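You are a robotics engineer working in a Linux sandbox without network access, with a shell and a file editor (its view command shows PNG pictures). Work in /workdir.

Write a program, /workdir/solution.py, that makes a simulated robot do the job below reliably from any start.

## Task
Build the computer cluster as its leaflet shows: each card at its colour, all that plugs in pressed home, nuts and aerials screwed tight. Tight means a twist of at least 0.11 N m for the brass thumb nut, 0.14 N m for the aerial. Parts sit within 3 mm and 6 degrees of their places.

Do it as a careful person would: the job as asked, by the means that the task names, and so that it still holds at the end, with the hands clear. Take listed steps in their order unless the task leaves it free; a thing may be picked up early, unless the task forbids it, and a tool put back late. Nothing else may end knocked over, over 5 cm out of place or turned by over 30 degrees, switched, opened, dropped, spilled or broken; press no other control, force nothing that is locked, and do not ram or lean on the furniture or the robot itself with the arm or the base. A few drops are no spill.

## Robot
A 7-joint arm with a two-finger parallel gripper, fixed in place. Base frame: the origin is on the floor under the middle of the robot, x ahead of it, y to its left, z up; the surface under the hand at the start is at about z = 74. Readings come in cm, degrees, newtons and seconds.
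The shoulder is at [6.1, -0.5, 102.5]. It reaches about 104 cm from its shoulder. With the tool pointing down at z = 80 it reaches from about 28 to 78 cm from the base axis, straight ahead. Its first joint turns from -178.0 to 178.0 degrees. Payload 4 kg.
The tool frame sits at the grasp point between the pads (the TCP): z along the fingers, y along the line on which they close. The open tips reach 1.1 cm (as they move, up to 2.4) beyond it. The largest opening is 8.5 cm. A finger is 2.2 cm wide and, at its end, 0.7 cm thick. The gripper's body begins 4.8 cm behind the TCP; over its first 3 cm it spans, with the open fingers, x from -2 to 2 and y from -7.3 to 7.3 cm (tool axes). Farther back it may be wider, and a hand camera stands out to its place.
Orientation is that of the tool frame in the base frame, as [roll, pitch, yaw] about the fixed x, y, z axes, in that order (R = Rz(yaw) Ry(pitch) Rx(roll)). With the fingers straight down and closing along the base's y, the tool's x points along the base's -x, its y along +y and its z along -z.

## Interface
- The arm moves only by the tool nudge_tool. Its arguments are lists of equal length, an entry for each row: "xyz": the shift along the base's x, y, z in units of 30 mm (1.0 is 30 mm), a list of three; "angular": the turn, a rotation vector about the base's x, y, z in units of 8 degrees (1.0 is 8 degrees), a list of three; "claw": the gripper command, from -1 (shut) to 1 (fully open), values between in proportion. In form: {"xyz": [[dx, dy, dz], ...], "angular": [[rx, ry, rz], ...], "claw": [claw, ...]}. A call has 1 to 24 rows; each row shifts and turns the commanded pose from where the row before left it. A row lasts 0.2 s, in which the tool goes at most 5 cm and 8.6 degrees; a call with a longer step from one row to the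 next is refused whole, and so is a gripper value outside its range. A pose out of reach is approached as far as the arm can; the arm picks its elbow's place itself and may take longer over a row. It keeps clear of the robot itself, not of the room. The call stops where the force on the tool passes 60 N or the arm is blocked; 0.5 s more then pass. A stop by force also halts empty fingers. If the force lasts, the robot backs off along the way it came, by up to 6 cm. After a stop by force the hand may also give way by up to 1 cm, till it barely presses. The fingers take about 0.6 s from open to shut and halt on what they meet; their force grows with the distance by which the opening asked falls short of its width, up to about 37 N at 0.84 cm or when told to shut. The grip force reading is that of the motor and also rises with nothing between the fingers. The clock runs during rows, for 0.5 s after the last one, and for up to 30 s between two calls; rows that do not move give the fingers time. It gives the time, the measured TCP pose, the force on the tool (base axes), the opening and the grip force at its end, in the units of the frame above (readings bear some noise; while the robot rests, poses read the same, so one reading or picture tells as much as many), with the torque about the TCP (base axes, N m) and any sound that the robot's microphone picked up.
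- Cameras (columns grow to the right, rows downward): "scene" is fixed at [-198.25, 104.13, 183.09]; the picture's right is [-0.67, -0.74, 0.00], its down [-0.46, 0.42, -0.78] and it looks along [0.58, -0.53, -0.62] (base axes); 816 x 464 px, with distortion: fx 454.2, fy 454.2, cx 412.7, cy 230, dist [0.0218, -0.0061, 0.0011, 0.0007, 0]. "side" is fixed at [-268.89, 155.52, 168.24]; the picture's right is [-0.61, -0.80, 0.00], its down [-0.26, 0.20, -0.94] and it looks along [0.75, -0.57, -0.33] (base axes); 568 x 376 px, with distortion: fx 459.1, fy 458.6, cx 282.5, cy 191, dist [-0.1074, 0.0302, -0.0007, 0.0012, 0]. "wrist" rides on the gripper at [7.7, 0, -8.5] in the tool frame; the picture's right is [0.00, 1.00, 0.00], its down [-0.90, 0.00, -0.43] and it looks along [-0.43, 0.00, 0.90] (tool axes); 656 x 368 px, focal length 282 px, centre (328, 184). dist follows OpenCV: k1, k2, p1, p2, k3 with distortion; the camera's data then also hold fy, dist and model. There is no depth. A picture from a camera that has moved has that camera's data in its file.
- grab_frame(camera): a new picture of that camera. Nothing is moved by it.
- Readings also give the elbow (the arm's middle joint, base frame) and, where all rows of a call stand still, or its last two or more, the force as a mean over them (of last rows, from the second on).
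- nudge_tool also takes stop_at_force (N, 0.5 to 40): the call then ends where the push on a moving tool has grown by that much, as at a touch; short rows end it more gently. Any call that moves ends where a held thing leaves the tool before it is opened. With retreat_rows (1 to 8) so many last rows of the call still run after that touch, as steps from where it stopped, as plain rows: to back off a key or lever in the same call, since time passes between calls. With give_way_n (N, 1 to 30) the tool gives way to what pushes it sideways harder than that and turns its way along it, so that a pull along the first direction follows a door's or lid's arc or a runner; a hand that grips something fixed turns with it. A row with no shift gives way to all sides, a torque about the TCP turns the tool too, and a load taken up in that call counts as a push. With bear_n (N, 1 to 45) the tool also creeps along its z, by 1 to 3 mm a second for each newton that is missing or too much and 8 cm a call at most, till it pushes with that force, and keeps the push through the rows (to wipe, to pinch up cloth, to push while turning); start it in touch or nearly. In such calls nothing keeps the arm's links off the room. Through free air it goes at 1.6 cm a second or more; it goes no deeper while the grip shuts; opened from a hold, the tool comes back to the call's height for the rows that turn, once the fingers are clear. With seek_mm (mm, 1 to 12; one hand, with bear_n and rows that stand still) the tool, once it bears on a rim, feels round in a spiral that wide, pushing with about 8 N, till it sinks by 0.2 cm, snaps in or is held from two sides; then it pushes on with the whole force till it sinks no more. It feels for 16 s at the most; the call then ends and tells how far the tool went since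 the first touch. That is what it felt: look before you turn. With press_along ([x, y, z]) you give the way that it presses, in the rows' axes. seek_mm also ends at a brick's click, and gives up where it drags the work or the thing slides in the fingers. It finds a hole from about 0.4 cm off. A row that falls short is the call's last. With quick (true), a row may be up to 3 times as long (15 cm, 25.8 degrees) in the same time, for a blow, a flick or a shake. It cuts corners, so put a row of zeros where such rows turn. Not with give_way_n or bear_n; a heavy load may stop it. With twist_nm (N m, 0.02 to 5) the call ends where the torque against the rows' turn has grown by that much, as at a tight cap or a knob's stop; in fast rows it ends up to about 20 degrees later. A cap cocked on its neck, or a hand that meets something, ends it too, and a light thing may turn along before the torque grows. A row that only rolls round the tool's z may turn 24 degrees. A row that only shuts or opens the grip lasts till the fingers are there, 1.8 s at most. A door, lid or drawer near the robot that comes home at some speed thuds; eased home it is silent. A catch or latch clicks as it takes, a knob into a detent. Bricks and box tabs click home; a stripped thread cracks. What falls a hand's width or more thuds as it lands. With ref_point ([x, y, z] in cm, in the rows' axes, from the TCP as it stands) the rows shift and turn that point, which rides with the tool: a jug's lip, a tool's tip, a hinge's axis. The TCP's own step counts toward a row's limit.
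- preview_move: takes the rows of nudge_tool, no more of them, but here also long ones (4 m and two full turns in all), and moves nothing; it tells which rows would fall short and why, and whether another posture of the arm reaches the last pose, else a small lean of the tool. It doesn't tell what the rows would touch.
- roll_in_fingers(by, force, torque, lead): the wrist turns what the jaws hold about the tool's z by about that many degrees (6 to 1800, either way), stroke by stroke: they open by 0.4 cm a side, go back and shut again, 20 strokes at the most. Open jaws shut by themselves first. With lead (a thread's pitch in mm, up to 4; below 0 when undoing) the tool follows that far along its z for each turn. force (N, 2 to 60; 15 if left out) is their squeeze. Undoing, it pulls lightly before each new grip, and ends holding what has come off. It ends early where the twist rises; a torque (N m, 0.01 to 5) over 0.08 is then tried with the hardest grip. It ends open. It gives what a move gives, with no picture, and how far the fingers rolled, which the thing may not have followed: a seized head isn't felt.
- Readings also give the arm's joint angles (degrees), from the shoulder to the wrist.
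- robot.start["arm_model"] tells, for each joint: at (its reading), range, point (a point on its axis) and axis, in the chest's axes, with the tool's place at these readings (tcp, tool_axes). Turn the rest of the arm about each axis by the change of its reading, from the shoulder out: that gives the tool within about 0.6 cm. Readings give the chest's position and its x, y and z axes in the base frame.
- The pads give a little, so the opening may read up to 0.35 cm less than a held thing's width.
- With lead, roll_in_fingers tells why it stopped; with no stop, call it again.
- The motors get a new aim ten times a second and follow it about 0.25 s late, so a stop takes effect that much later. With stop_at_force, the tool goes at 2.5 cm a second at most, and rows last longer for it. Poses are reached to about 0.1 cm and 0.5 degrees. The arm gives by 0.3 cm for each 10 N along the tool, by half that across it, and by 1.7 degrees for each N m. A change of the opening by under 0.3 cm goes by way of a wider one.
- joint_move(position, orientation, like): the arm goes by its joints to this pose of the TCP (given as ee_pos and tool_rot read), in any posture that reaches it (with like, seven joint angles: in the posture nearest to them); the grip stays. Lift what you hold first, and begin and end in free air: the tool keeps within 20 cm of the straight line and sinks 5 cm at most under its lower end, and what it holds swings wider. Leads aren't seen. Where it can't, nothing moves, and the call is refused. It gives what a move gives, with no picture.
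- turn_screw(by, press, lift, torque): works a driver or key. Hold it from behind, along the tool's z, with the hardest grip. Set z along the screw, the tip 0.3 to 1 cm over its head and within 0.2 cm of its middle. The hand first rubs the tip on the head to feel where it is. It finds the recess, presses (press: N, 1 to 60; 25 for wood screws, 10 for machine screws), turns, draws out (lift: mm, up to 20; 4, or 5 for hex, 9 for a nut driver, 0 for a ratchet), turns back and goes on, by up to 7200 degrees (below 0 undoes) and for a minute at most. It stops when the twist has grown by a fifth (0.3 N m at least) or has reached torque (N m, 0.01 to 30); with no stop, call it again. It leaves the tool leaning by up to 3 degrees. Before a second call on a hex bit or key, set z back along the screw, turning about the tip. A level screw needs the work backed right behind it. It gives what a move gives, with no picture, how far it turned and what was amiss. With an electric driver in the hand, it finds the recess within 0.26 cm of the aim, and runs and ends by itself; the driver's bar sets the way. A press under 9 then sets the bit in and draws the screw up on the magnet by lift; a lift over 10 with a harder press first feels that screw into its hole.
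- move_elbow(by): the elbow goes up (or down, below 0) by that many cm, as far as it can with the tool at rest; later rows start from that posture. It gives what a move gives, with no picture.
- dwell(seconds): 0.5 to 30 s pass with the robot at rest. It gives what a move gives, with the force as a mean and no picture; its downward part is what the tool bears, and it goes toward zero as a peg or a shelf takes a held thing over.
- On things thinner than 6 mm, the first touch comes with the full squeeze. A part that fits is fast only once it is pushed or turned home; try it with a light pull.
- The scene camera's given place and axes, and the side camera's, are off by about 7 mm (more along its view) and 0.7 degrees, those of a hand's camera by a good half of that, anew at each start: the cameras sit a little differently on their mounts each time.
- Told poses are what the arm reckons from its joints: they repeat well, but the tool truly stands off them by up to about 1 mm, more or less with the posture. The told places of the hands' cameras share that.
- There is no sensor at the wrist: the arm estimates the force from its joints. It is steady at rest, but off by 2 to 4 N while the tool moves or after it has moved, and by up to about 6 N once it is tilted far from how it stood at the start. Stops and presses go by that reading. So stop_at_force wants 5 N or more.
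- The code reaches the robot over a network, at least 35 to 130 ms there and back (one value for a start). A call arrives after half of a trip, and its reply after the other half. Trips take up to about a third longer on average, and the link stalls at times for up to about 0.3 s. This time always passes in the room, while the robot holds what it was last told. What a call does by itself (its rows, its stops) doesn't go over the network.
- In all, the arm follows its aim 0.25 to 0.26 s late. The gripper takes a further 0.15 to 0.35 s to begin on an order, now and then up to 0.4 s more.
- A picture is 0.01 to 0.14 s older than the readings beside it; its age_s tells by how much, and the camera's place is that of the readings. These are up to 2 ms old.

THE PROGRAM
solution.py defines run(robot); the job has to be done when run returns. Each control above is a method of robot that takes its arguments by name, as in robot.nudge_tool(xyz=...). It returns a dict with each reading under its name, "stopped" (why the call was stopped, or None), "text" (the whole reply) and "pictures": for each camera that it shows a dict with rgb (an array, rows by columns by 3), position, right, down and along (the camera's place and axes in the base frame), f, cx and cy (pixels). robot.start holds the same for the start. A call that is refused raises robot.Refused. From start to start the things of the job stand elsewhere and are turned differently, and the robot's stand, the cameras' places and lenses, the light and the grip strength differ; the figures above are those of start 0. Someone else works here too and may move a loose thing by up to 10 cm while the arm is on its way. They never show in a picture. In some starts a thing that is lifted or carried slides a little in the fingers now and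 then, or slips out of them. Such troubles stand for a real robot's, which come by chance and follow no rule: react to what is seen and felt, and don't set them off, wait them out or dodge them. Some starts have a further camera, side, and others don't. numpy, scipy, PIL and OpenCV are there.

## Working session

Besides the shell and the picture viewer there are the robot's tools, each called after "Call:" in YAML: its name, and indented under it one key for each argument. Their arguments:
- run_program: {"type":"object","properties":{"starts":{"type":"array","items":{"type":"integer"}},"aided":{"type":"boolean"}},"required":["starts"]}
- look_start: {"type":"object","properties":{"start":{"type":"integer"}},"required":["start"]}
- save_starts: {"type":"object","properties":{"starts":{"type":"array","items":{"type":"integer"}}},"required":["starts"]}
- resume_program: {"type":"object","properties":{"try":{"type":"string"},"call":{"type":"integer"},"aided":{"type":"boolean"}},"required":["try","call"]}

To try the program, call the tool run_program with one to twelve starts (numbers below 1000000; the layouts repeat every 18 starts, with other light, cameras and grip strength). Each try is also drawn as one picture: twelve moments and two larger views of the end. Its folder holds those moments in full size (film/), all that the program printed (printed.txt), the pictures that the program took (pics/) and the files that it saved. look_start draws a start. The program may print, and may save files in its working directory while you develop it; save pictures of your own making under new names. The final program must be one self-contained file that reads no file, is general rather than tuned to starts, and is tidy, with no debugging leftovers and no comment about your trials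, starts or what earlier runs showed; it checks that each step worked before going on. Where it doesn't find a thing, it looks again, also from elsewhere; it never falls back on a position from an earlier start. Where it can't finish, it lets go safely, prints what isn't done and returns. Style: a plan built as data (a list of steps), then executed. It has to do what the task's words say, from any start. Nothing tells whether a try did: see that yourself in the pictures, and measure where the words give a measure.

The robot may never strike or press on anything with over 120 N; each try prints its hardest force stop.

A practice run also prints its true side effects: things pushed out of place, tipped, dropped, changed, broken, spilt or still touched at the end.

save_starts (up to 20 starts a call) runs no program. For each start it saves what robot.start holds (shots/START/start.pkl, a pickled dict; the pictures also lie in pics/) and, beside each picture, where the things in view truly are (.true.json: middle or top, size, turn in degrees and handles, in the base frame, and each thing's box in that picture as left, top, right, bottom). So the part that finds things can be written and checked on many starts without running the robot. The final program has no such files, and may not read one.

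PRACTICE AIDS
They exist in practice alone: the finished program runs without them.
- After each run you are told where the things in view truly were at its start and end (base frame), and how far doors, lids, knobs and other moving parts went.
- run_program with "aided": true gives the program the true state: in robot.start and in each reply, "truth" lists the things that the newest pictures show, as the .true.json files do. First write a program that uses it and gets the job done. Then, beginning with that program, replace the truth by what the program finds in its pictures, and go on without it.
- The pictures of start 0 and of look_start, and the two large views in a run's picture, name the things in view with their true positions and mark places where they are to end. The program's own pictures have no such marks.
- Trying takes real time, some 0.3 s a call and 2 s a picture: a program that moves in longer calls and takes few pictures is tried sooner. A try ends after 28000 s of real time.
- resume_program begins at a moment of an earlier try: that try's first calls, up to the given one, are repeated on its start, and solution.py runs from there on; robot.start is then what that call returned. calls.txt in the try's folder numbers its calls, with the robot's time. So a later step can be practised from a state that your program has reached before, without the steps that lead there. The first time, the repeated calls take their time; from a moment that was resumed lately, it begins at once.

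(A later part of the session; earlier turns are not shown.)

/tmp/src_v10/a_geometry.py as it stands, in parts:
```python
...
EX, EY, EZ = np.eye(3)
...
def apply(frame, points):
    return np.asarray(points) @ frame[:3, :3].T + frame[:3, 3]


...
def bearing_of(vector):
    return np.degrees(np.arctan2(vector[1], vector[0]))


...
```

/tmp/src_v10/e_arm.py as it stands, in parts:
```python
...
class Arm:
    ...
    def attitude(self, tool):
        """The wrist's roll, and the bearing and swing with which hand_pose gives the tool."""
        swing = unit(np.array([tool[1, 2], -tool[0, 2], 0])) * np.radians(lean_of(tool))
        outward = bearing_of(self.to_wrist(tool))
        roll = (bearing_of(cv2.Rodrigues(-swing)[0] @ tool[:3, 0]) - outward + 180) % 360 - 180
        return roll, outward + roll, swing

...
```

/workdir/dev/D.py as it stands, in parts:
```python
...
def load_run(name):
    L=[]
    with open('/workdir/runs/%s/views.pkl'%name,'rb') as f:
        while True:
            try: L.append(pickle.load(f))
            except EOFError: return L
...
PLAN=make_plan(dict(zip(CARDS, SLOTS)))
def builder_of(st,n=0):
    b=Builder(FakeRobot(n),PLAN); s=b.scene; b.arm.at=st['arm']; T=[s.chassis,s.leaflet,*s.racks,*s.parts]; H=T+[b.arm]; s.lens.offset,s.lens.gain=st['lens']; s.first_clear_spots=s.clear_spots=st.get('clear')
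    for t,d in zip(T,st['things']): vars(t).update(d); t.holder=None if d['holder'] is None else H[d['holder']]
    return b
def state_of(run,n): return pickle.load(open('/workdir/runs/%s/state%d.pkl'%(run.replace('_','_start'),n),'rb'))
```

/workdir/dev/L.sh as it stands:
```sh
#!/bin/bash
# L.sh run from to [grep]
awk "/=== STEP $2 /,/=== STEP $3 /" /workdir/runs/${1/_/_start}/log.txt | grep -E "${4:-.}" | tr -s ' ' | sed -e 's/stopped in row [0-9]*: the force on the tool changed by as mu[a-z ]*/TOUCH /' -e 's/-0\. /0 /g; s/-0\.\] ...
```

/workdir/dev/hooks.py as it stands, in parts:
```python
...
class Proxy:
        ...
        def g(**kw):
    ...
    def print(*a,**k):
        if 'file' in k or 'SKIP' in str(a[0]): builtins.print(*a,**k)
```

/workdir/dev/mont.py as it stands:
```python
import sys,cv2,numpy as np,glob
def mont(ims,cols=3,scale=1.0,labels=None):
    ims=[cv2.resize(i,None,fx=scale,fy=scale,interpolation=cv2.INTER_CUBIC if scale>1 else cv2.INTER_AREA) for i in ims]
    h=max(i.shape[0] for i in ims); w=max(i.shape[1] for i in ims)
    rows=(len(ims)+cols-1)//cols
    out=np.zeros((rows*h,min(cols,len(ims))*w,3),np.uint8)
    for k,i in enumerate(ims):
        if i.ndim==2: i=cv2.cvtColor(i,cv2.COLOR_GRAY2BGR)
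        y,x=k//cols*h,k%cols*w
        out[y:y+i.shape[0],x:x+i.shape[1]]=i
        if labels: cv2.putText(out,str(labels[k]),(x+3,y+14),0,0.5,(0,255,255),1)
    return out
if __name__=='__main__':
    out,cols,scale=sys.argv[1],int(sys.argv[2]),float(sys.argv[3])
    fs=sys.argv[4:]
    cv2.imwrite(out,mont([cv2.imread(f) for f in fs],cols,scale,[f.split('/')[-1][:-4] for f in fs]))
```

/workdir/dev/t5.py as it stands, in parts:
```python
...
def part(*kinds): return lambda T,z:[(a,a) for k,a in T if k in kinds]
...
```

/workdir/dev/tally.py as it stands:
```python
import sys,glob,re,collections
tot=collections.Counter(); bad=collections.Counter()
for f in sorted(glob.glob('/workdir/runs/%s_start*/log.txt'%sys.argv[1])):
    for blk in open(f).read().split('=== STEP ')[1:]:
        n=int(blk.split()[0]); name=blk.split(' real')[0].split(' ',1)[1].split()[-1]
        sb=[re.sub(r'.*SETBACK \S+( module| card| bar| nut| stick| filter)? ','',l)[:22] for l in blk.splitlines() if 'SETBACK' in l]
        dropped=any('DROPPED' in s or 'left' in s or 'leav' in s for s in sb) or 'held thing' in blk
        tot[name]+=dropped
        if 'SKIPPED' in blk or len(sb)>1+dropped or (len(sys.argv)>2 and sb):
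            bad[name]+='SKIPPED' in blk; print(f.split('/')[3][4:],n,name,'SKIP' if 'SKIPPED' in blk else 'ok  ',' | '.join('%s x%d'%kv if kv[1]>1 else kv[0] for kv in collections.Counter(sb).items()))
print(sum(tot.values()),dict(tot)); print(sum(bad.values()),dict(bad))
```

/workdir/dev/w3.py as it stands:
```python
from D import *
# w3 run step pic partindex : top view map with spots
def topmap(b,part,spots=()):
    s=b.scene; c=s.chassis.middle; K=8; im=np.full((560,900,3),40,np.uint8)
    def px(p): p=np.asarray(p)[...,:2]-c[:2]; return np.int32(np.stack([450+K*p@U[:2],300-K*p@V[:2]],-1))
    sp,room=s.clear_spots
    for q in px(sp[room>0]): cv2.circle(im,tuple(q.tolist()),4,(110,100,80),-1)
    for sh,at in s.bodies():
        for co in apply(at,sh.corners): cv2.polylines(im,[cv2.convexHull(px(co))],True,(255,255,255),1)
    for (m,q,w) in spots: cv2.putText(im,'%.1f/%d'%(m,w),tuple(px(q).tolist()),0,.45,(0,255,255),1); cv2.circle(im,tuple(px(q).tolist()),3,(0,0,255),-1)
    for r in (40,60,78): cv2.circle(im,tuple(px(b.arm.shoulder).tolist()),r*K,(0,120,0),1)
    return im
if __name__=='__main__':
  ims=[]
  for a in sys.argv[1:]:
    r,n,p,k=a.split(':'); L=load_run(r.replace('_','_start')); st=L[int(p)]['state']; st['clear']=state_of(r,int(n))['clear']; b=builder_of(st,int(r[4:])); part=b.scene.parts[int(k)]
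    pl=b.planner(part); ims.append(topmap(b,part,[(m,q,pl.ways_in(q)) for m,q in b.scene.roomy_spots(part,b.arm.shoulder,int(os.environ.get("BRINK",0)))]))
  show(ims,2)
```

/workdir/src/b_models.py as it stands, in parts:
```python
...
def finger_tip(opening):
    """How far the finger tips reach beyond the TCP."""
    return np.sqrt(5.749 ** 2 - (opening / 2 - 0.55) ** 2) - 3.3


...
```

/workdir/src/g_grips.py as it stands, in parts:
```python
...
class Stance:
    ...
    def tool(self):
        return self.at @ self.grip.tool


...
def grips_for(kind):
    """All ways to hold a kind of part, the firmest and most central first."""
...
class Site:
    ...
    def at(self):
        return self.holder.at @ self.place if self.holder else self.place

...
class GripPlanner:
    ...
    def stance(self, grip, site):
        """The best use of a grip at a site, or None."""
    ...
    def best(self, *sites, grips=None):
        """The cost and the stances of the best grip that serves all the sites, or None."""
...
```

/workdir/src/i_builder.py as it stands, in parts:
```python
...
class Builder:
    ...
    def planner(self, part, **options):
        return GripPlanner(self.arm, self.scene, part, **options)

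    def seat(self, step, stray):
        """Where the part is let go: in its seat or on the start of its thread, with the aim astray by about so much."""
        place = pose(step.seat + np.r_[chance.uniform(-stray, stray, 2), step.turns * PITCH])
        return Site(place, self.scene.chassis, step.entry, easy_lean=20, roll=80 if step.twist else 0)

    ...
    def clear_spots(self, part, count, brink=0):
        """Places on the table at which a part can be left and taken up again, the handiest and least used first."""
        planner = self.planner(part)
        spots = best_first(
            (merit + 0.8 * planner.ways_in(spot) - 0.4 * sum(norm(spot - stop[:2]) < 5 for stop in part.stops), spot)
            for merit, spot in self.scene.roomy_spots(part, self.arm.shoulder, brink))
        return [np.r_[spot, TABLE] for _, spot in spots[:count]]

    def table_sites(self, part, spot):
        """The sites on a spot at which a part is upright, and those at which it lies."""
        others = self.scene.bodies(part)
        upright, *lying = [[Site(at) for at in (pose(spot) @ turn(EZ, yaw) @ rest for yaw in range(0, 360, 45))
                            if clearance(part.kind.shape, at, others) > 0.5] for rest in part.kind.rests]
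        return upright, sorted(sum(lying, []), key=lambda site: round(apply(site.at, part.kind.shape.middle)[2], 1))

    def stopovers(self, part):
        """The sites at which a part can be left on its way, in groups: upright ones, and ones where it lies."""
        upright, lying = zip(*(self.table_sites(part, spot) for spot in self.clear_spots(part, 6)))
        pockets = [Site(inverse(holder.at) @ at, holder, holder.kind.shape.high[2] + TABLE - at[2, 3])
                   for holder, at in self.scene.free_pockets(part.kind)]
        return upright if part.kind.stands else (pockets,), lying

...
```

Call:
run_program:
  starts: [143,144,145,146,147,148,149,150]
  aided: true

```text
start 143: the program ran to its end; ended at 2719 s after 1289 calls; force stops 0; side effects: none; picture: runs/026_start143/film.png
truly, at the start (base frame, cm): cluster chassis middle [38.2, 43.8, 79.6], turned -45.0 degrees; dust filter middle [64.9, 29.1, 77.9], turned -45.0 degrees; cluster fan middle [77.1, 38.6, 77.0], turned -47.0 degrees; locking bar middle [9.9, 45.4, 74.4], turned -36.0 degrees; red computer card middle [25.5, 65.7, 78.6], turned -45.0 degrees; boot stick middle [6.6, 57.0, 76.2], turned -45.0 degrees; yellow computer card middle [20.4, 70.8, 78.6], turned -45.0 degrees; boot stick middle [9.1, 54.6, 76.2], turned -45.0 degrees; green computer card middle [28.0, 63.2, 78.6], turned -45.0 degrees; boot stick middle [11.5, 52.2, 76.2], turned -45.0 degrees; blue computer card middle [22.9, 68.3, 78.6], turned -45.0 degrees; boot stick middle [13.9, 49.8, 76.2], turned -45.0 degrees; storage drive middle [59.3, 34.8, 78.3], turned -45.0 degrees; storage drive middle [62.1, 32.0, 78.3], turned -45.0 degrees; power module middle [28.3, 30.7, 75.7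], turned -28.0 degrees; radio module middle [58.0, 9.5, 75.3], turned -14.0 degrees
truly, at the end (base frame, cm): cluster chassis middle [38.2, 43.7, 79.6], turned -45.0 degrees; dust filter middle [28.7, 53.1, 78.6], turned 135.0 degrees; cluster fan middle [31.0, 50.9, 78.1], turned -44.0 degrees; locking bar middle [37.3, 42.7, 84.0], turned -44.0 degrees; red computer card middle [34.9, 47.1, 79.4], turned -45.0 degrees; yellow computer card middle [11.5, 87.8, 74.9], turned 171.0 degrees; green computer card middle [39.4, 42.6, 79.4], turned -45.0 degrees; boot stick middle [42.6, 41.4, 84.6], turned -45.0 degrees; blue computer card middle [41.7, 40.3, 79.4], turned -45.0 degrees; boot stick middle [40.4, 43.7, 84.6], turned -44.0 degrees; storage drive middle [47.7, 34.3, 79.0], turned -45.0 degrees; storage drive middle [45.6, 36.4, 79.0], turned -45.0 degrees; power module middle [29.6, 42.5, 76.9], turned 135.0 degrees; radio module middle [37.1, 35.1, 76.5], turned 135.0 degrees; aerial middle [52.8, 39.7, 81.7], turned 46.0 degrees; brass thumb nut middle [42.8, 37.2, 85.5], turned 102.0 degrees
SKIPPED the yellow card could not be put in

start 144: the program ran to its end; ended at 1354 s after 724 calls; force stops 0; side effects: none; picture: runs/026_start144/film.png
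truly, at the start (base frame, cm): cluster chassis middle [41.4, 45.3, 79.6], turned -58.0 degrees; dust filter middle [64.9, 29.1, 77.9], turned -45.0 degrees; cluster fan middle [32.8, 30.0, 77.0], turned -121.0 degrees; locking bar middle [11.9, 61.1, 74.4], turned 155.0 degrees; red computer card middle [25.5, 65.7, 78.6], turned -45.0 degrees; boot stick middle [6.6, 57.0, 76.2], turned -45.0 degrees; yellow computer card middle [20.4, 70.8, 78.6], turned -45.0 degrees; boot stick middle [9.1, 54.6, 76.2], turned -45.0 degrees; green computer card middle [28.0, 63.2, 78.6], turned -45.0 degrees; boot stick middle [11.5, 52.2, 76.2], turned -45.0 degrees; blue computer card middle [22.9, 68.3, 78.6], turned -45.0 degrees; boot stick middle [13.9, 49.8, 76.2], turned -45.0 degrees; storage drive middle [59.3, 34.8, 78.3], turned -45.0 degrees; storage drive middle [62.1, 32.0, 78.3], turned -45.0 degrees; power module middle [57.5, 9.7, 75.7], turned 84.0 degrees; radio module middle [72.1, 22.3, 75.3], turned 122.0 degrees
truly, at the end (base frame, cm): cluster chassis middle [41.2, 45.1, 79.6], turned -58.0 degrees; dust filter middle [34.0, 56.4, 78.6], turned -58.0 degrees; cluster fan middle [35.7, 53.7, 78.1], turned 122.0 degrees; locking bar middle [40.1, 44.4, 84.0], turned 122.0 degrees; red computer card middle [38.7, 49.1, 79.4], turned -58.0 degrees; boot stick middle [39.8, 49.9, 84.6], turned -58.0 degrees; yellow computer card middle [40.4, 46.4, 79.4], turned -58.0 degrees; boot stick middle [41.6, 47.2, 84.6], turned -58.0 degrees; green computer card middle [42.1, 43.8, 79.4], turned -58.0 degrees; boot stick middle [45.0, 42.0, 84.6], turned -58.0 degrees; blue computer card middle [43.8, 41.1, 79.4], turned -58.0 degrees; boot stick middle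 [43.3, 44.6, 84.6], turned -58.0 degrees; storage drive middle [48.4, 33.8, 79.0], turned -58.0 degrees; storage drive middle [46.8, 36.4, 79.0], turned -58.0 degrees; power module middle [32.6, 45.8, 76.9], turned 122.0 degrees; radio module middle [38.2, 37.1, 76.5], turned -58.0 degrees

start 145: the program ran to its end; ended at 1719 s after 868 calls; force stops 0; side effects: none; picture: runs/026_start145/film.png
truly, at the start (base frame, cm): cluster chassis middle [52.3, 36.8, 79.6], turned -45.0 degrees; dust filter middle [79.1, 22.1, 77.9], turned -45.0 degrees; cluster fan middle [63.6, 18.3, 77.0], turned -59.0 degrees; locking bar middle [37.7, 28.1, 74.4], turned -29.0 degrees; red computer card middle [39.6, 58.7, 78.6], turned -45.0 degrees; boot stick middle [20.8, 49.9, 76.2], turned -45.0 degrees; yellow computer card middle [34.5, 63.8, 78.6], turned -45.0 degrees; boot stick middle [23.2, 47.5, 76.2], turned -45.0 degrees; green computer card middle [42.2, 56.1, 78.6], turned -45.0 degrees; boot stick middle [25.6, 45.1, 76.2], turned -45.0 degrees; blue computer card middle [37.1, 61.2, 78.6], turned -45.0 degrees; boot stick middle [28.0, 42.7, 76.2], turned -45.0 degrees; storage drive middle [73.4, 27.7, 78.3], turned -45.0 degrees; storage drive middle [76.2, 24.9, 78.3], turned -45.0 degrees; power module middle [44.2, 20.5, 75.7], turned 176.0 degrees; radio module middle [73.1, 5.7, 75.3], turned -7.0 degrees
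truly, at the end (base frame, cm): cluster chassis middle [52.4, 36.8, 79.6], turned -45.0 degrees; dust filter middle [42.9, 46.2, 78.6], turned 135.0 degrees; cluster fan middle [45.1, 43.9, 78.1], turned -45.0 degrees; locking bar middle [51.4, 35.8, 84.0], turned -45.0 degrees; red computer card middle [49.0, 40.1, 79.4], turned -45.0 degrees; boot stick middle [54.5, 36.7, 84.6], turned 136.0 degrees; yellow computer card middle [51.3, 37.9, 79.4], turned -45.0 degrees; boot stick middle [52.3, 38.9, 84.6], turned -45.0 degrees; green computer card middle [53.6, 35.6, 79.4], turned -45.0 degrees; blue computer card middle [55.8, 33.4, 79.4], turned -45.0 degrees; boot stick middle [56.8, 34.5, 84.6], turned -45.0 degrees; storage drive middle [61.9, 27.3, 79.0], turned -45.0 degrees; storage drive middle [59.8, 29.4, 79.0], turned 135.0 degrees; power module middle [43.8, 35.5, 76.9], turned 135.0 degrees; radio module middle [51.2, 28.1, 76.5], turned 135.0 degrees; aerial middle [67.0, 32.7, 81.7], turned 45.0 degrees

start 146: the program ran to its end; ended at 3243 s after 1500 calls; force stops 0; side effects: none; picture: runs/026_start146/film.png
truly, at the start (base frame, cm): cluster chassis middle [48.8, 40.3, 79.6], turned -45.0 degrees; dust filter middle [75.5, 25.6, 77.9], turned -45.0 degrees; cluster fan middle [72.1, 41.0, 77.0], turned -68.0 degrees; locking bar middle [34.9, 35.8, 74.4], turned 134.0 degrees; red computer card middle [36.1, 62.2, 78.6], turned -45.0 degrees; boot stick middle [17.3, 53.5, 76.2], turned -45.0 degrees; yellow computer card middle [31.0, 67.3, 78.6], turned -45.0 degrees; boot stick middle [19.7, 51.1, 76.2], turned -45.0 degrees; green computer card middle [38.6, 59.7, 78.6], turned -45.0 degrees; boot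 stick middle [22.1, 48.6, 76.2], turned -45.0 degrees; blue computer card middle [33.5, 64.8, 78.6], turned -45.0 degrees; boot stick middle [24.5, 46.2, 76.2], turned -45.0 degrees; storage drive middle [69.9, 31.3, 78.3], turned -45.0 degrees; storage drive middle [72.7, 28.4, 78.3], turned -45.0 degrees; power module middle [52.7, 11.8, 75.3], turned -58.0 degrees; brass thumb nut middle [26.0, 36.5, 74.6], turned 175.0 degrees
truly, at the end (base frame, cm): cluster chassis middle [48.8, 40.3, 79.6], turned -45.0 degrees; dust filter middle [39.3, 49.8, 78.6], turned -45.0 degrees; cluster fan middle [41.7, 47.5, 78.1], turned -45.0 degrees; locking bar middle [47.8, 39.3, 84.0], turned -45.0 degrees; red computer card middle [45.5, 43.7, 79.4], turned -45.0 degrees; yellow computer card middle [47.8, 41.4, 79.4], turned -45.0 degrees; boot stick middle [53.3, 37.9, 84.6], turned -45.0 degrees; green computer card middle [50.0, 39.1, 79.4], turned -45.0 degrees; boot stick middle [51.0, 40.2, 84.6], turned -45.0 degrees; blue computer card middle [52.3, 36.8, 79.4], turned -45.0 degrees; boot stick middle [48.7, 42.4, 84.6], turned -45.0 degrees; storage drive middle [58.2, 30.8, 79.0], turned -45.0 degrees; storage drive middle [56.1, 32.9, 79.0], turned -45.0 degrees; power module middle [40.2, 39.1, 76.9], turned 135.0 degrees; radio module middle [47.6, 31.7, 76.5], turned 135.0 degrees; brass thumb nut middle [53.3, 33.8, 85.5], turned -115.0 degrees

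start 147: the program ran to its end; ended at 1535 s after 790 calls; force stops 0; side effects: none; picture: runs/026_start147/film.png
truly, at the start (base frame, cm): cluster chassis middle [41.7, 47.4, 79.6], turned -45.0 degrees; dust filter middle [68.4, 32.7, 77.9], turned -45.0 degrees; cluster fan middle [59.0, 21.1, 77.0], turned 81.0 degrees; locking bar middle [14.7, 48.8, 74.4], turned -33.0 degrees; red computer card middle [29.0, 69.3, 78.6], turned -45.0 degrees; boot stick middle [10.2, 60.5, 76.2], turned -45.0 degrees; yellow computer card middle [23.9, 74.4, 78.6], turned -45.0 degrees; boot stick middle [12.6, 58.1, 76.2], turned -45.0 degrees; green computer card middle [31.6, 66.7, 78.6], turned -45.0 degrees; boot stick middle [15.0, 55.7, 76.2], turned -45.0 degrees; blue computer card middle [26.5, 71.8, 78.6], turned -45.0 degrees; boot stick middle [17.4, 53.3, 76.2], turned -45.0 degrees; storage drive middle [62.8, 38.3, 78.3], turned -45.0 degrees; storage drive middle [65.6, 35.5, 78.3], turned -45.0 degrees; power module middle [44.9, 17.6, 75.7], turned -125.0 degrees; radio module middle [66.4, 11.2, 75.3], turned -141.0 degrees
truly, at the end (base frame, cm): cluster chassis middle [41.7, 47.3, 79.6], turned -45.0 degrees; dust filter middle [32.2, 56.7, 78.6], turned -45.0 degrees; cluster fan middle [34.5, 54.5, 78.1], turned -45.0 degrees; locking bar middle [40.7, 46.4, 84.0], turned -45.0 degrees; red computer card middle [38.3, 50.7, 79.4], turned -45.0 degrees; boot stick middle [43.9, 47.2, 84.6], turned 136.0 degrees; yellow computer card middle [40.6, 48.4, 79.4], turned -45.0 degrees; green computer card middle [42.9, 46.2, 79.4], turned -45.0 degrees; blue computer card middle [45.2, 43.9, 79.4], turned -45.0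 degrees; boot stick middle [46.1, 45.0, 84.6], turned -45.0 degrees; storage drive middle [51.2, 37.9, 79.0], turned -45.0 degrees; storage drive middle [49.1, 40.0, 79.0], turned -45.0 degrees; power module middle [33.1, 46.1, 76.9], turned -45.0 degrees; radio module middle [40.6, 38.8, 76.5], turned 136.0 degrees; brass thumb nut middle [46.3, 40.8, 85.5], turned -150.0 degrees; aerial middle [56.3, 43.2, 81.7], turned 45.0 degrees

start 148: the program ran to its end; ended at 1859 s after 953 calls; force stops 0; side effects: none; picture: runs/026_start148/film.png
truly, at the start (base frame, cm): cluster chassis middle [48.8, 33.2, 79.6], turned -45.0 degrees; dust filter middle [75.5, 18.5, 77.9], turned -45.0 degrees; cluster fan middle [57.3, -2.7, 77.0], turned -171.0 degrees; locking bar middle [27.6, 27.9, 74.4], turned 135.0 degrees; red computer card middle [36.1, 55.1, 78.6], turned -45.0 degrees; boot stick middle [17.3, 46.4, 76.2], turned -45.0 degrees; yellow computer card middle [31.0, 60.2, 78.6], turned -45.0 degrees; boot stick middle [19.7, 44.0, 76.2], turned -45.0 degrees; green computer card middle [38.6, 52.6, 78.6], turned -45.0 degrees; boot stick middle [22.1, 41.6, 76.2], turned -45.0 degrees; blue computer card middle [33.5, 57.7, 78.6], turned -45.0 degrees; boot stick middle [24.5, 39.2, 76.2], turned -45.0 degrees; storage drive middle [69.9, 24.2, 78.3], turned -45.0 degrees; storage drive middle [72.7, 21.4, 78.3], turned -45.0 degrees; power module middle [74.2, -0.4, 75.7], turned -100.0 degrees; radio module middle [50.3, 8.2, 75.3], turned -101.0 degrees
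truly, at the end (base frame, cm): cluster chassis middle [48.7, 33.2, 79.6], turned -45.0 degrees; dust filter middle [39.2, 42.6, 78.6], turned -45.0 degrees; cluster fan middle [41.4, 40.3, 78.1], turned -44.0 degrees; locking bar middle [47.8, 32.2, 84.0], turned -45.0 degrees; red computer card middle [45.4, 36.5, 79.4], turned -45.0 degrees; boot stick middle [50.9, 33.1, 84.6], turned -44.0 degrees; yellow computer card middle [47.7, 34.2, 79.4], turned -44.0 degrees; boot stick middle [46.4, 37.5, 84.6], turned -45.0 degrees; green computer card middle [49.9, 32.0, 79.4], turned -45.0 degrees; boot stick middle [53.2, 30.8, 84.6], turned -45.0 degrees; blue computer card middle [52.2, 29.7, 79.4], turned -45.0 degrees; boot stick middle [48.6, 35.3, 84.6], turned -45.0 degrees; storage drive middle [56.1, 25.8, 79.0], turned -45.0 degrees; storage drive middle [58.3, 23.7, 79.0], turned -45.0 degrees; power module middle [40.2, 31.9, 76.9], turned 136.0 degrees; radio module middle [47.6, 24.6, 76.5], turned -45.0 degrees

start 149: the program ran to its end; ended at 2240 s after 1143 calls; force stops 0; side effects: none; picture: runs/026_start149/film.png
truly, at the start (base frame, cm): cluster chassis middle [55.9, 33.2, 79.6], turned -45.0 degrees; dust filter middle [82.6, 18.5, 77.9], turned -45.0 degrees; cluster fan middle [86.3, 5.1, 77.0], turned 94.0 degrees; locking bar middle [48.4, 19.2, 74.4], turned -35.0 degrees; red computer card middle [43.2, 55.1, 78.6], turned -45.0 degrees; boot stick middle [24.3, 46.4, 76.2], turned -45.0 degrees; yellow computer card middle [38.1, 60.2, 78.6], turned -45.0 degrees; boot stick middle [26.7, 44.0, 76.2], turned -45.0 degrees; green computer card middle [45.7, 52.6, 78.6], turned -45.0 degrees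; boot stick middle [29.1, 41.6, 76.2], turned -45.0 degrees; blue computer card middle [40.6, 57.7, 78.6], turned -45.0 degrees; boot stick middle [31.5, 39.2, 76.2], turned -45.0 degrees; storage drive middle [76.9, 24.2, 78.3], turned -45.0 degrees; storage drive middle [79.8, 21.4, 78.3], turned -45.0 degrees; power module middle [71.3, 15.9, 75.7], turned 113.0 degrees; radio module middle [76.5, 33.4, 75.3], turned 52.0 degrees
truly, at the end (base frame, cm): cluster chassis middle [55.5, 33.1, 79.6], turned -45.0 degrees; dust filter middle [46.1, 42.6, 78.6], turned -45.0 degrees; cluster fan middle [48.4, 40.4, 78.1], turned 134.0 degrees; locking bar middle [54.6, 32.2, 84.0], turned -45.0 degrees; red computer card middle [52.2, 36.5, 79.4], turned -45.0 degrees; boot stick middle [57.8, 33.0, 84.6], turned -46.0 degrees; yellow computer card middle [54.5, 34.2, 79.4], turned -45.0 degrees; boot stick middle [53.2, 37.5, 84.6], turned 135.0 degrees; green computer card middle [56.8, 31.9, 79.4], turned -45.0 degrees; boot stick middle [55.5, 35.2, 84.6], turned 135.0 degrees; blue computer card middle [59.0, 29.7, 79.4], turned -45.0 degrees; storage drive middle [65.0, 23.6, 79.0], turned 135.0 degrees; storage drive middle [62.9, 25.7, 79.0], turned 135.0 degrees; power module middle [47.0, 32.0, 76.9], turned 135.0 degrees; radio module middle [54.3, 24.6, 76.5], turned -46.0 degrees; brass thumb nut middle [60.0, 26.6, 85.5], turned 156.0 degrees
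SKIPPED the boot stick could not be put in

start 150: the program ran to its end; ended at 1645 s after 797 calls; force stops 0; side effects: none; picture: runs/026_start150/film.png
truly, at the start (base frame, cm): cluster chassis middle [43.4, 33.7, 79.6], turned -25.0 degrees; dust filter middle [68.4, 18.5, 77.9], turned -45.0 degrees; cluster fan middle [60.5, -7.1, 77.0], turned 45.0 degrees; locking bar middle [32.9, 20.5, 74.4], turned -41.0 degrees; red computer card middle [29.0, 55.1, 78.6], turned -45.0 degrees; boot stick middle [10.2, 46.4, 76.2], turned -45.0 degrees; yellow computer card middle [23.9, 60.2, 78.6], turned -45.0 degrees; boot stick middle [12.6, 44.0, 76.2], turned -45.0 degrees; green computer card middle [31.6, 52.6, 78.6], turned -45.0 degrees; boot stick middle [15.0, 41.6, 76.2], turned -45.0 degrees; blue computer card middle [26.5, 57.7, 78.6], turned -45.0 degrees; boot stick middle [17.4, 39.2, 76.2], turned -45.0 degrees; storage drive middle [62.8, 24.2, 78.3], turned -45.0 degrees; storage drive middle [65.6, 21.4, 78.3], turned -45.0 degrees; power module middle [64.4, -1.1, 75.7], turned -94.0 degrees; radio module middle [48.4, -1.2, 75.3], turned 154.0 degrees
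truly, at the end (base frame, cm): cluster chassis middle [43.4, 33.6, 79.6], turned -25.0 degrees; dust filter middle [31.3, 39.1, 78.6], turned -25.0 degrees; cluster fan middle [34.2, 37.8, 78.1], turned -25.0 degrees; locking bar middle [42.9, 32.3, 84.0], turned -25.0 degrees; red computer card middle [39.1, 35.6, 79.4], turned -25.0 degrees; boot stick middle [39.7, 36.9, 84.6], turned -25.0 degrees; yellow computer card middle [42.0, 34.2, 79.4], turned -25.0 degrees; boot stick middle [45.5, 34.2, 84.6], turned -23.0 degrees; green computer card middle [44.9, 32.9, 79.4], turned -25.0 degrees; boot stick middle [48.5, 32.8, 84.6], turned -25.0 degrees; blue computer card middle [47.9, 31.5, 79.4], turned -25.0 degrees; boot stick middle [42.6, 35.5, 84.6], turned -24.0 degrees; storage drive middle [52.9, 29.2, 79.0], turned -25.0 degrees; storage drive middle [55.6, 27.9, 79.0], turned -25.0 degrees; power module middle [35.8, 29.4, 76.9], turned 155.0 degrees; radio module middle [45.3, 25.1, 76.5], turned 155.0 degrees
SKIPPED the thumb nut could not be put in
```

```bash
cd /workdir && cp /tmp/final_v2.py solution.py && cp -r src /tmp/src_final_v2 && rm -rf runs/026*/pics; cd dev; python tally.py 026; for f in ../runs/026_*/log.txt; do awk -v f=${f:17:3} '/=== STEP/{if(n>3)print f,s,n; s=$6" "$7; n=0} / plan /{n++}' $f; done | tr '\n' ';'
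```

```text
start143 7 card SKIP DROPPED | the yellow card was no x5
start143 15 stick ok   DROPPED | no grip was found for  x3
start146 7 card ok   DROPPED | it could not be turned x2 | stopped in row 5: the 
start146 9 card ok   stopped in row 10: the | it could not be turned x2
start149 15 stick ok   DROPPED | the boot stick was not | no grip was found for  x2
start149 16 stick SKIP no grip was found for  x5 | the boot stick was not
start150 12 nut SKIP DROPPED | no grip was found for  x5
64 {'module': 8, 'filter': 2, 'fan': 5, 'drive': 8, 'card': 13, 'bar': 4, 'nut': 6, 'stick': 13, 'aerial': 5}
3 {'card': 1, 'stick': 1, 'nut': 1}
143 15 boot 5;145 13 boot 4;145 17 aerial 4;146 7 yellow 15;146 9 blue 14;147 5 drive 4;147 15 boot 4;148 1 radio 4;148 3 fan 5;148 11 thumb 4;149 1 radio 4;149 13 boot 4;149 15 boot 4;149 16 boot 5;150 12 thumb 6;
```

```bash
cd /workdir/dev; for a in "024_x" ; do :; done; echo == 143; ./L.sh 026_143 7 8 'plan|SETB|DROP|unw|!|inspect' | cut -c1-130| head -10;  echo == 146; ./L.sh 026_146 7 8 'plan|SETB|DROP|unw|!|inspect' | cut -c1-150| head -24; echo == 146; ./L.sh 026_146 9 10 'plan|SETB|DROP|unw|!|inspect' | cut -c1-150| head -16; echo == 150; ./L.sh 026_150 12 13 'plan|SETB|DROP|unw|!|inspect' | cut -c1-150| head -8;  echo == 149; ./L.sh 026_149 15 17 'plan|SETB|DROP|unw|!|inspect' | cut -c1-150| head -12
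```

```text
== 143
 747 p101 plan yellow card cost 4.26 w1.6 grip [0. .03 7.4] lean8 roll-34 open2.4 c0.65 | lean7 roll-11 open2.1 c2.20 goal [37.02 
 759 p103 DROPPED [27.84, 59.0, 96.83]
 759 p103 SETBACK yellow card DROPPED
 900 p136 inspect yellow card .11 at [54.82 .75 74.95] [-1. 0. -.05] d [7.3 -.3 1.22] [-83. -95.6 120.] ERR [43.32 -87.05 .05] yaw
 913 p139 inspect yellow card .13 at [18.09 32.63 76.93] [.46 .89 -.03] d [0. .07 0.] [0 0. .2] ERR [6.59 -55.17 2.03] yaw54 tilt9
 913 p139 SETBACK yellow card the yellow card was not found
1063 p172 inspect yellow card .12 at [58.27 3.65 74.95] [-1. 0. -.05] d [-.01 0 0.] [0 0 0.] ERR [46.77 -84.15 .05] yaw54 tilt93/9
1076 p175 inspect yellow card .10 at [33.93 22.24 78.17] [0 0. 1.] d [-.01 .01 0] [0. 0 -.1] ERR [22.43 -65.56 3.27] yaw54 tilt0/9
1076 p175 SETBACK yellow card the yellow card was not found
1224 p208 inspect yellow card .12 at [58.27 3.62 74.95] [-1. 0. -.05] d [0 0 0] [0 0 0] ERR [46.77 -84.18 .05] yaw54 tilt93/93 [.1
== 146
 853 p123 plan yellow card cost 4.31 w1.6 grip [0. .03 7.4] lean7 roll-25 open2.4 c0.70 | lean7 roll-0 open2.1 c2.20 goal [47.77 41.59]
 866 p125 DROPPED [45.76, 44.15, 96.85]
 866 p125 SETBACK yellow card DROPPED
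 920 p134 inspect yellow card .61 at [43.08 53.08 78.19] [-.18 -.98 -.01] d [0. 0. 0] [0 0. 0] ERR [.08 .18 -.01] yaw-0 tilt90/90 [.6 .53 .61 .53]
 920 p134 plan yellow card cost 8.02 w1.6 grip [0 -.76 7.78] lean31 roll131 open3.4 c2.96 | lean60 roll98 open3.4 c3.07 [0. 0. -1.] [43.91 24.24]
 977 p141 inspect yellow card .51 at [43.84 24.08 78.17] [0. 0. -1.] d [0. 0. 0.] [0 0 0.] ERR [.04 .18 -.03] yaw0 tilt180/180 [.51 .51]
 977 p141 plan yellow card cost 2.88 w1.6 grip [0 -1.9 7.89] lean15 roll-109 open3.4 c0.34 - -
1038 p148 inspect yellow card .50 at [43.9 24.28 78.18] [0. 0. -1.] d [0. 0 0.] [0 0 .1] ERR [.1 .08 -.02] yaw1 tilt180/180 [.5 .5]
1038 p148 plan yellow card cost 2.76 w1.6 grip [0 -1.9 7.89] lean15 roll48 open3.4 c0.22 - -
1085 p155 inspect yellow card .49 at [43.86 24.18 78.17] [0. 0. -1.] d [0. 0 0] [0 0 .1] ERR [.06 .08 -.03] yaw1 tilt180/180 [.49 .49]
1085 p155 plan yellow card cost 2.76 w1.6 grip [0 -1.9 7.89] lean15 roll48 open3.4 c0.22 - -
1138 p162 inspect yellow card .51 at [48.58 20.32 78.18] [0 0. -1.] d [0 0. 0] [0 0. 0] ERR [.08 .12 -.02] yaw-0 tilt180/180 [.51 .51]
1138 p162 plan yellow card cost 2.77 w1.6 grip [0 -1.9 7.89] lean15 roll-60 open3.4 c0.23 - -
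1192 p169 inspect yellow card .49 at [43.92 24.33 78.17] [0. 0. -1.] d [.01 0 0] [0 0 .1] ERR [.12 .13 -.03] yaw1 tilt180/180 [.49 .49]
1192 p169 plan yellow card cost 2.76 w1.6 grip [0 -1.9 7.89] lean15 roll48 open3.4 c0.22 - -
1236 p173 SETBACK yellow card it could not be turned upright
1245 p176 inspect yellow card .52 at [48.56 20.18 78.18] [0. 0. -1.] d [0 0 0.] [0 0. 0.] ERR [.06 .08 -.02] yaw-0 tilt180/180 [.52 .52]
1245 p176 plan yellow card cost 2.77 w1.6 grip [0 -1.9 7.89] lean15 roll-61 open3.4 c0.23 - -
1299 p183 inspect yellow card .49 at [43.97 24.28 78.16] [0. 0. -1.] d [.01 0 -.01] [0 0 .1] ERR [.07 .08 -.04] yaw1 tilt180/180 [.49 .49]
1299 p183 plan yellow card cost 2.76 w1.6 grip [0 -1.9 7.89] lean15 roll48 open3.4 c0.22 - -
1358 p190 inspect yellow card .51 at [59.92 52.25 78.17] [0 0. -1.] d [.01 0 0] [0. 0. -.1] ERR [.12 .05 -.03] yaw0 tilt180/180 [.51 .51]
1358 p190 plan yellow card cost 2.94 w1.6 grip [0 -1.9 7.89] lean15 roll-127 open3.4 c0.40 - -
1415 p197 inspect yellow card .51 at [48.68 20.18 78.18] [0 0. -1.] d [0 0. 0.] [0 0. 0] ERR [.08 .08 -.02] yaw-0 tilt180/180 [.51 .51]
1415 p197 plan yellow card cost 2.77 w1.6 grip [0 -1.9 7.89] lean15 roll-59 open3.4 c0.23 - -
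== 146
1797 p249 plan blue card cost 3.14 w1.6 grip [0. 0 7.4] lean3 roll-20 open3.4 c0.07 | lean0 roll6 open2.1 c1.63 goal [52.26 37.04]
1813 p251 ! nudge_tool thud stopped in row 10: the held thing left the tool; the command [48.9, 41.98, 96.94] [2.3, -.5, -.1] .00
1813 p251 SETBACK blue card stopped in row 10: the held thing left the tool; the commanded pose is now the measured one
1866 p260 inspect blue card .53 at [48.92 51.92 76.53] [-.93 -.22 -.29] d [0. 0 0.] [0. 0 0.] ERR [.02 .12 .03] yaw-1 tilt107/107 [.51 .46 .53 .46]
1866 p260 plan blue card cost 4.43 w5.6 grip [.14 0. 8.6] lean18 roll-55 open7.4 c1.55 - -
1926 p267 inspect blue card .53 at [42.64 23.11 74.93] [-1. 0. -.05] d [0. 0 -.01] [0 0. 0] ERR [.04 .11 .03] yaw0 tilt93/93 [.52 .53]
1926 p267 plan blue card cost 3.48 w5.6 grip [.14 0. 8.6] lean27 roll16 open7.4 c0.60 - -
1984 p274 inspect blue card .54 at [42.61 23.03 74.92] [-1. 0 -.05] d [0. 0 -.01] [0 0. 0.] ERR [.11 .13 .02] yaw0 tilt93/93 [.53 .54]
1984 p274 plan blue card cost 3.48 w5.6 grip [.14 0. 8.6] lean27 roll17 open7.4 c0.60 - -
2048 p281 inspect blue card .49 at [47.35 21.47 74.92] [-1. 0. -.05] d [0. 0 -.01] [0. 0. 0] ERR [.05 .07 .02] yaw0 tilt93/93 [.48 .49]
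2048 p281 plan blue card cost 3.49 w5.6 grip [0. 0. 7.65] lean3 roll-66 open7.4 c0.10 - -
2103 p288 inspect blue card .49 at [47.49 21.48 74.92] [-1. 0. -.05] d [0. 0. -.01] [0. 0. 0] ERR [.09 .08 .02] yaw-0 tilt93/93 [.48 .49]
2103 p288 plan blue card cost 3.50 w5.6 grip [0. 0. 7.65] lean3 roll-67 open7.4 c0.12 - -
2159 p295 inspect blue card .48 at [47.43 21.54 74.92] [-1. 0. -.05] d [0. 0. -.01] [0. 0. 0] ERR [.13 .14 .02] yaw-0 tilt93/93 [.48 .48]
2159 p295 plan blue card cost 3.50 w5.6 grip [0. 0. 7.65] lean3 roll-67 open7.4 c0.12 - -
2212 p297 SETBACK blue card it could not be turned upright
== 150
 815 p126 inspect thumb nut .70 at [15.6 34.63 74.63] [0. 0. 1.] d [0 0 0] [0 0 -3.4] ERR [0 .13 .03] yaw-42 tilt0/0 [.7 .69]
 815 p126 plan thumb nut cost 1.36 w2.2 grip [0. -.39 .29] lean0 roll-0 open4.0 c0.00 | lean0 roll77 open4.0 c0.00 goal [49.93 29.1]
 830 p128 DROPPED [40.04, 30.6, 90.32]
 830 p128 SETBACK thumb nut DROPPED
 878 p137 inspect thumb nut .68 at [33.11 32.5 75.69] [-.01 -.02 1.] d [0 0 0.] [0 0. .3] [.68 .59 .68 .59]
 878 p137 plan thumb nut - - -
 878 p137 SETBACK thumb nut no grip was found for it
 914 p140 inspect thumb nut .69 at [33.08 32.5 75.7] [0 -.02 1.] d [0. 0. 0.] [0 0 -.9] [.68 .59 .69 .6]
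== 149
1527 p236 plan boot stick cost 1.39 w0.8 grip [0. 0 1.51] lean0 roll-12 open2.6 c0.03 | lean0 roll12 open2.0 c0.29 goal [57.65 33.05]
1543 p238 DROPPED [54.41, 33.73, 92.41]
1543 p238 SETBACK boot stick DROPPED
1633 p258 inspect boot stick .18 at [47.45 69.93 74.76] [0 1. 0] d [-.27 -.29 0] [0 0 1.6] ERR [23.15 23.53 -1.44] yaw-5 tilt90/0 [.18 .16]
1654 p261 inspect boot stick .26 at [47.47 70.37 74.76] [0. 1. 0] d [-.01 -.01 0] [0. 0. 0] ERR [23.17 23.97 -1.44] yaw4 tilt90/0 [.19 .26]
1750 p281 inspect boot stick .10 at [9.96 51.59 74.39] [-1. 0. 0.] d [.12 -.12 0.] [0. 0 4.] ERR [-14.34 5.19 -1.81] yaw-67 tilt90/0 [.09 .1]
1750 p281 SETBACK boot stick the boot stick was not found
1798 p290 inspect boot stick .75 at [47.54 35.67 75.47] [-1. -.04 0] d [0. 0 0] [0 0. 0.] ERR [-.06 .07 -.03] yaw18 tilt90/90 [.72 .65 .75 .65]
1798 p290 plan boot stick - - -
1798 p290 SETBACK boot stick no grip was found for it
1823 p293 inspect boot stick .75 at [47.59 35.62 75.39] [-1. -.05 -.01] d [0. 0. 0] [0 0. 0] ERR [-.01 .02 -.11] yaw7 tilt91/90 [.71 .65 .75 .66]
1823 p293 plan boot stick - - -
```

```bash
cd /workdir/dev; ./L.sh 026_146 9 10 'plan|inspect' | cut -c1-150| tail -5; python w3.py 026_146:9:268:9; cat > y5.py <<'EOF'
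from D import *
L=load_run('026_start146'); st0=state_of('026_146',9)
st=L[268]['state']; st['clear']=st0['clear']; b=builder_of(st,146); part=b.scene.parts[9]; goal=b.seat(PLAN[9],0)
P=b.planner(part); G=[g for g in grips_for(part.kind) if g.width>5]
def ang(g): return round(np.degrees(np.arctan2(-g.tool[0,2],-g.tool[2,2])))
print('goal',sorted({ang(g) for g in G if P.stance(g,goal)}))
up,ly=b.stopovers(part)
for s in up[0]: print('pocket',sorted({ang(g) for g in G if P.stance(g,s)}))
for spot in b.clear_spots(part,12):
    print(spot[:2].round(),[(bearing_of(s.at[:3,2]).round().item(),max([ang(g) for g in G if -70<ang(g)<0 and P.stance(g,s)],default=None),bool(P.best(s,goal))) for s in b.table_sites(part,spot)[1] if s.at[2,0]<-.9])
EOF
python y5.py | sed 's/, False//g; s/\.0//g'
```

```text
2486 p326 plan blue card cost 3.95 w5.6 grip [0. 0. 7.65] lean18 roll50 open7.4 c0.30 | lean18 roll28 open7.4 c0.27 [-1. 0. -.05] [64.84 26.82]
2543 p333 inspect blue card .50 at [61.93 23.86 74.9] [-1. -.01 -.05] d [0. 0. 0.] [0 0. 0] ERR [.13 .16 0.] yaw11 tilt93/93 [.49 .5]
2543 p333 plan blue card cost 5.94 w5.6 grip [-.24 0. 7.59] lean12 roll-159 open6.1 c1.18 | lean12 roll159 open7.4 c0.49 [-1. 0. -.05] [66.57 22.64]
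2607 p340 inspect blue card .52 at [62.43 22.74 74.92] [-1. 0. -.05] d [0. 0 0] [0. 0 0] ERR [.03 .14 .02] yaw-0 tilt93/93 [.52 .52]
2607 p340 plan blue card cost 9.31 w5.6 grip [-.26 0. 7.1] lean63 roll-43 open6.4 c3.78 | lean30 roll80 open7.4 c2.68 goal [52.29 36.95]
goal [-60, -45, -30, -15, -7, 0, 7, 15, 30, 45, 60]
pocket [7, 15, 30, 45, 60]
pocket [0, 7, 15, 30, 45, 60]
pocket [-7, 0, 7, 15, 30, 45, 60]
pocket [-7, 0, 7, 15, 30, 45, 60]
[44. 24.] [(0, -60), (45, None), (90, None), (135, -45)]
[49. 20.] [(0, -60), (45, None), (90, -60), (135, -45), (-45, -45)]
[60. 52.] [(0, None), (45, None), (90, None), (135, None), (180, -45), (-135, -60), (-90, -45), (-45, None)]
[65. 47.] [(0, None), (45, None), (90, None), (135, None), (180, -60), (-135, -60), (-90, -45), (-45, None)]
[56. 57.] [(0, None), (45, None), (90, None), (135, None), (180, -45), (-135, -60), (-90, -45), (-45, None)]
[51. 62.] [(0, None), (45, None), (90, None), (135, None), (180, -45), (-135, -60), (-90, -45), (-45, None)]
[29. 53.] [(0, None), (45, None), (90, None), (135, -60), (180, -60), (-135, -45), (-90, -60), (-45, None)]
[61. 23.] [(45, None), (90, None), (135, None), (180, -30, True), (-135, -30, True)]
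[47. 67.] [(0, None), (45, None), (90, None), (135, None), (180, -45), (-135, -45), (-90, -45), (-45, None)]
[25. 58.] [(0, -60), (45, None), (90, None), (135, None), (180, None), (-135, -45), (-90, -60), (-45, -60)]
[69. 43.] [(135, None), (180, -60), (-135, -60), (-90, -60), (-45, None)]
[36. 28.] [(45, None), (135, -60)]
```

View /workdir/v/a.png

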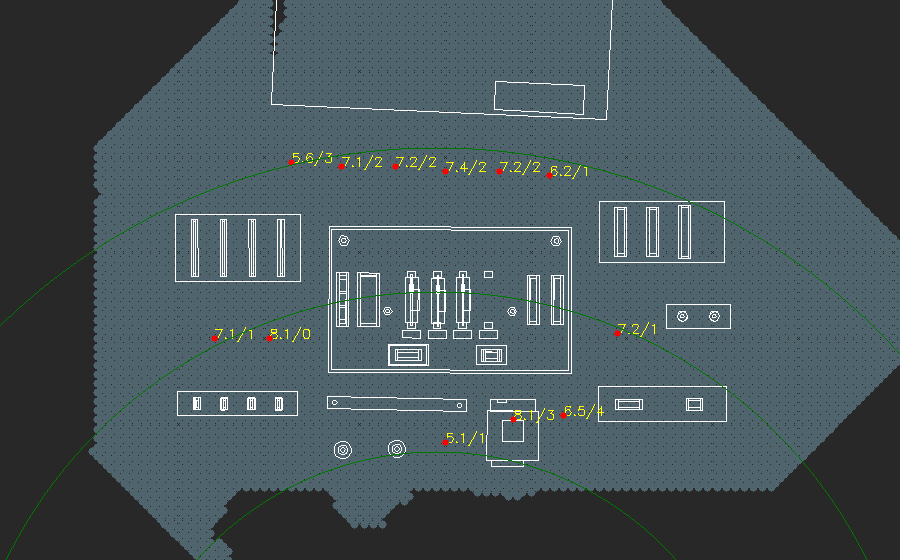

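```bash
cd /workdir/dev; sed -i '/^print(.goal/,$d' y5.py; cat >> y5.py <<'EOF'
sites=[s for spot in b.clear_spots(part,6) for s in b.table_sites(part,spot)[1] if s.at[2,0]<-.9]
for g in G:
    if ang(g) in(-45,-60,-30):
        a=P.stance(g,goal); n=sum(bool(P.stance(g,s)) for s in sites)
        if a or n: print(ang(g),apply(g.tool,EZ*finger_tip(g.width)).round(2),'cam',np.sign(g.tool[2,0]),round(g.cost,1),a and (round(a.cost,1),round(b.arm.attitude(a.tool)[0])),n)
EOF
python y5.py | sort | head -60
```

```text
-30 [ 0.12 -0.    7.43] cam -1.0 2.8 (np.float64(2.4), 80) 0
-30 [ 0.12 -0.    7.43] cam 1.0 2.8 (np.float64(2.4), -100) 0
-30 [ 0.25 -0.    7.22] cam -1.0 2.5 (np.float64(2.7), 81) 0
-30 [ 0.25 -0.    7.22] cam 1.0 2.5 (np.float64(2.4), -99) 0
-30 [-0.12  0.    7.87] cam -1.0 4.6 (np.float64(2.3), 80) 0
-30 [-0.12  0.    7.87] cam 1.0 4.6 (np.float64(2.4), -100) 0
-30 [-0.26  0.    7.1 ] cam -1.0 2.9 (np.float64(2.7), 80) 0
-30 [-0.26  0.    7.1 ] cam 1.0 2.9 (np.float64(2.4), -100) 0
-30 [0.   0.   7.65] cam -1.0 3.3 (np.float64(2.3), 80) 0
-30 [0.   0.   7.65] cam 1.0 3.3 (np.float64(2.4), -100) 0
-30 [0.95 0.   7.61] cam -1.0 3.0 (np.float64(2.4), 81) 0
-30 [0.95 0.   7.61] cam 1.0 3.0 (np.float64(2.4), -99) 0
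-45 [ 0.18 -0.    7.47] cam 1.0 2.8 (np.float64(4.4), -106) 0
-45 [ 0.35 -0.    7.3 ] cam 1.0 2.5 (np.float64(4.4), -106) 0
-45 [-0.09  0.    6.87] cam -1.0 2.9 None 10
-45 [-0.18  0.    7.83] cam -1.0 4.6 None 6
-45 [-0.18  0.    7.83] cam 1.0 4.6 (np.float64(4.4), -106) 0
-45 [0.78 0.   7.84] cam 1.0 2.9 (np.float64(4.4), -105) 0
-60 [-0.22  0.    7.78] cam -1.0 4.4 None 17
-60 [-0.22  0.    7.78] cam 1.0 4.4 None 5
-60 [0.   0.   7.65] cam -1.0 3.4 None 17
-60 [0.   0.   7.65] cam 1.0 3.4 None 4
-60 [0.55 0.   8.01] cam 1.0 3.0 (np.float64(5.2), -110) 0
```

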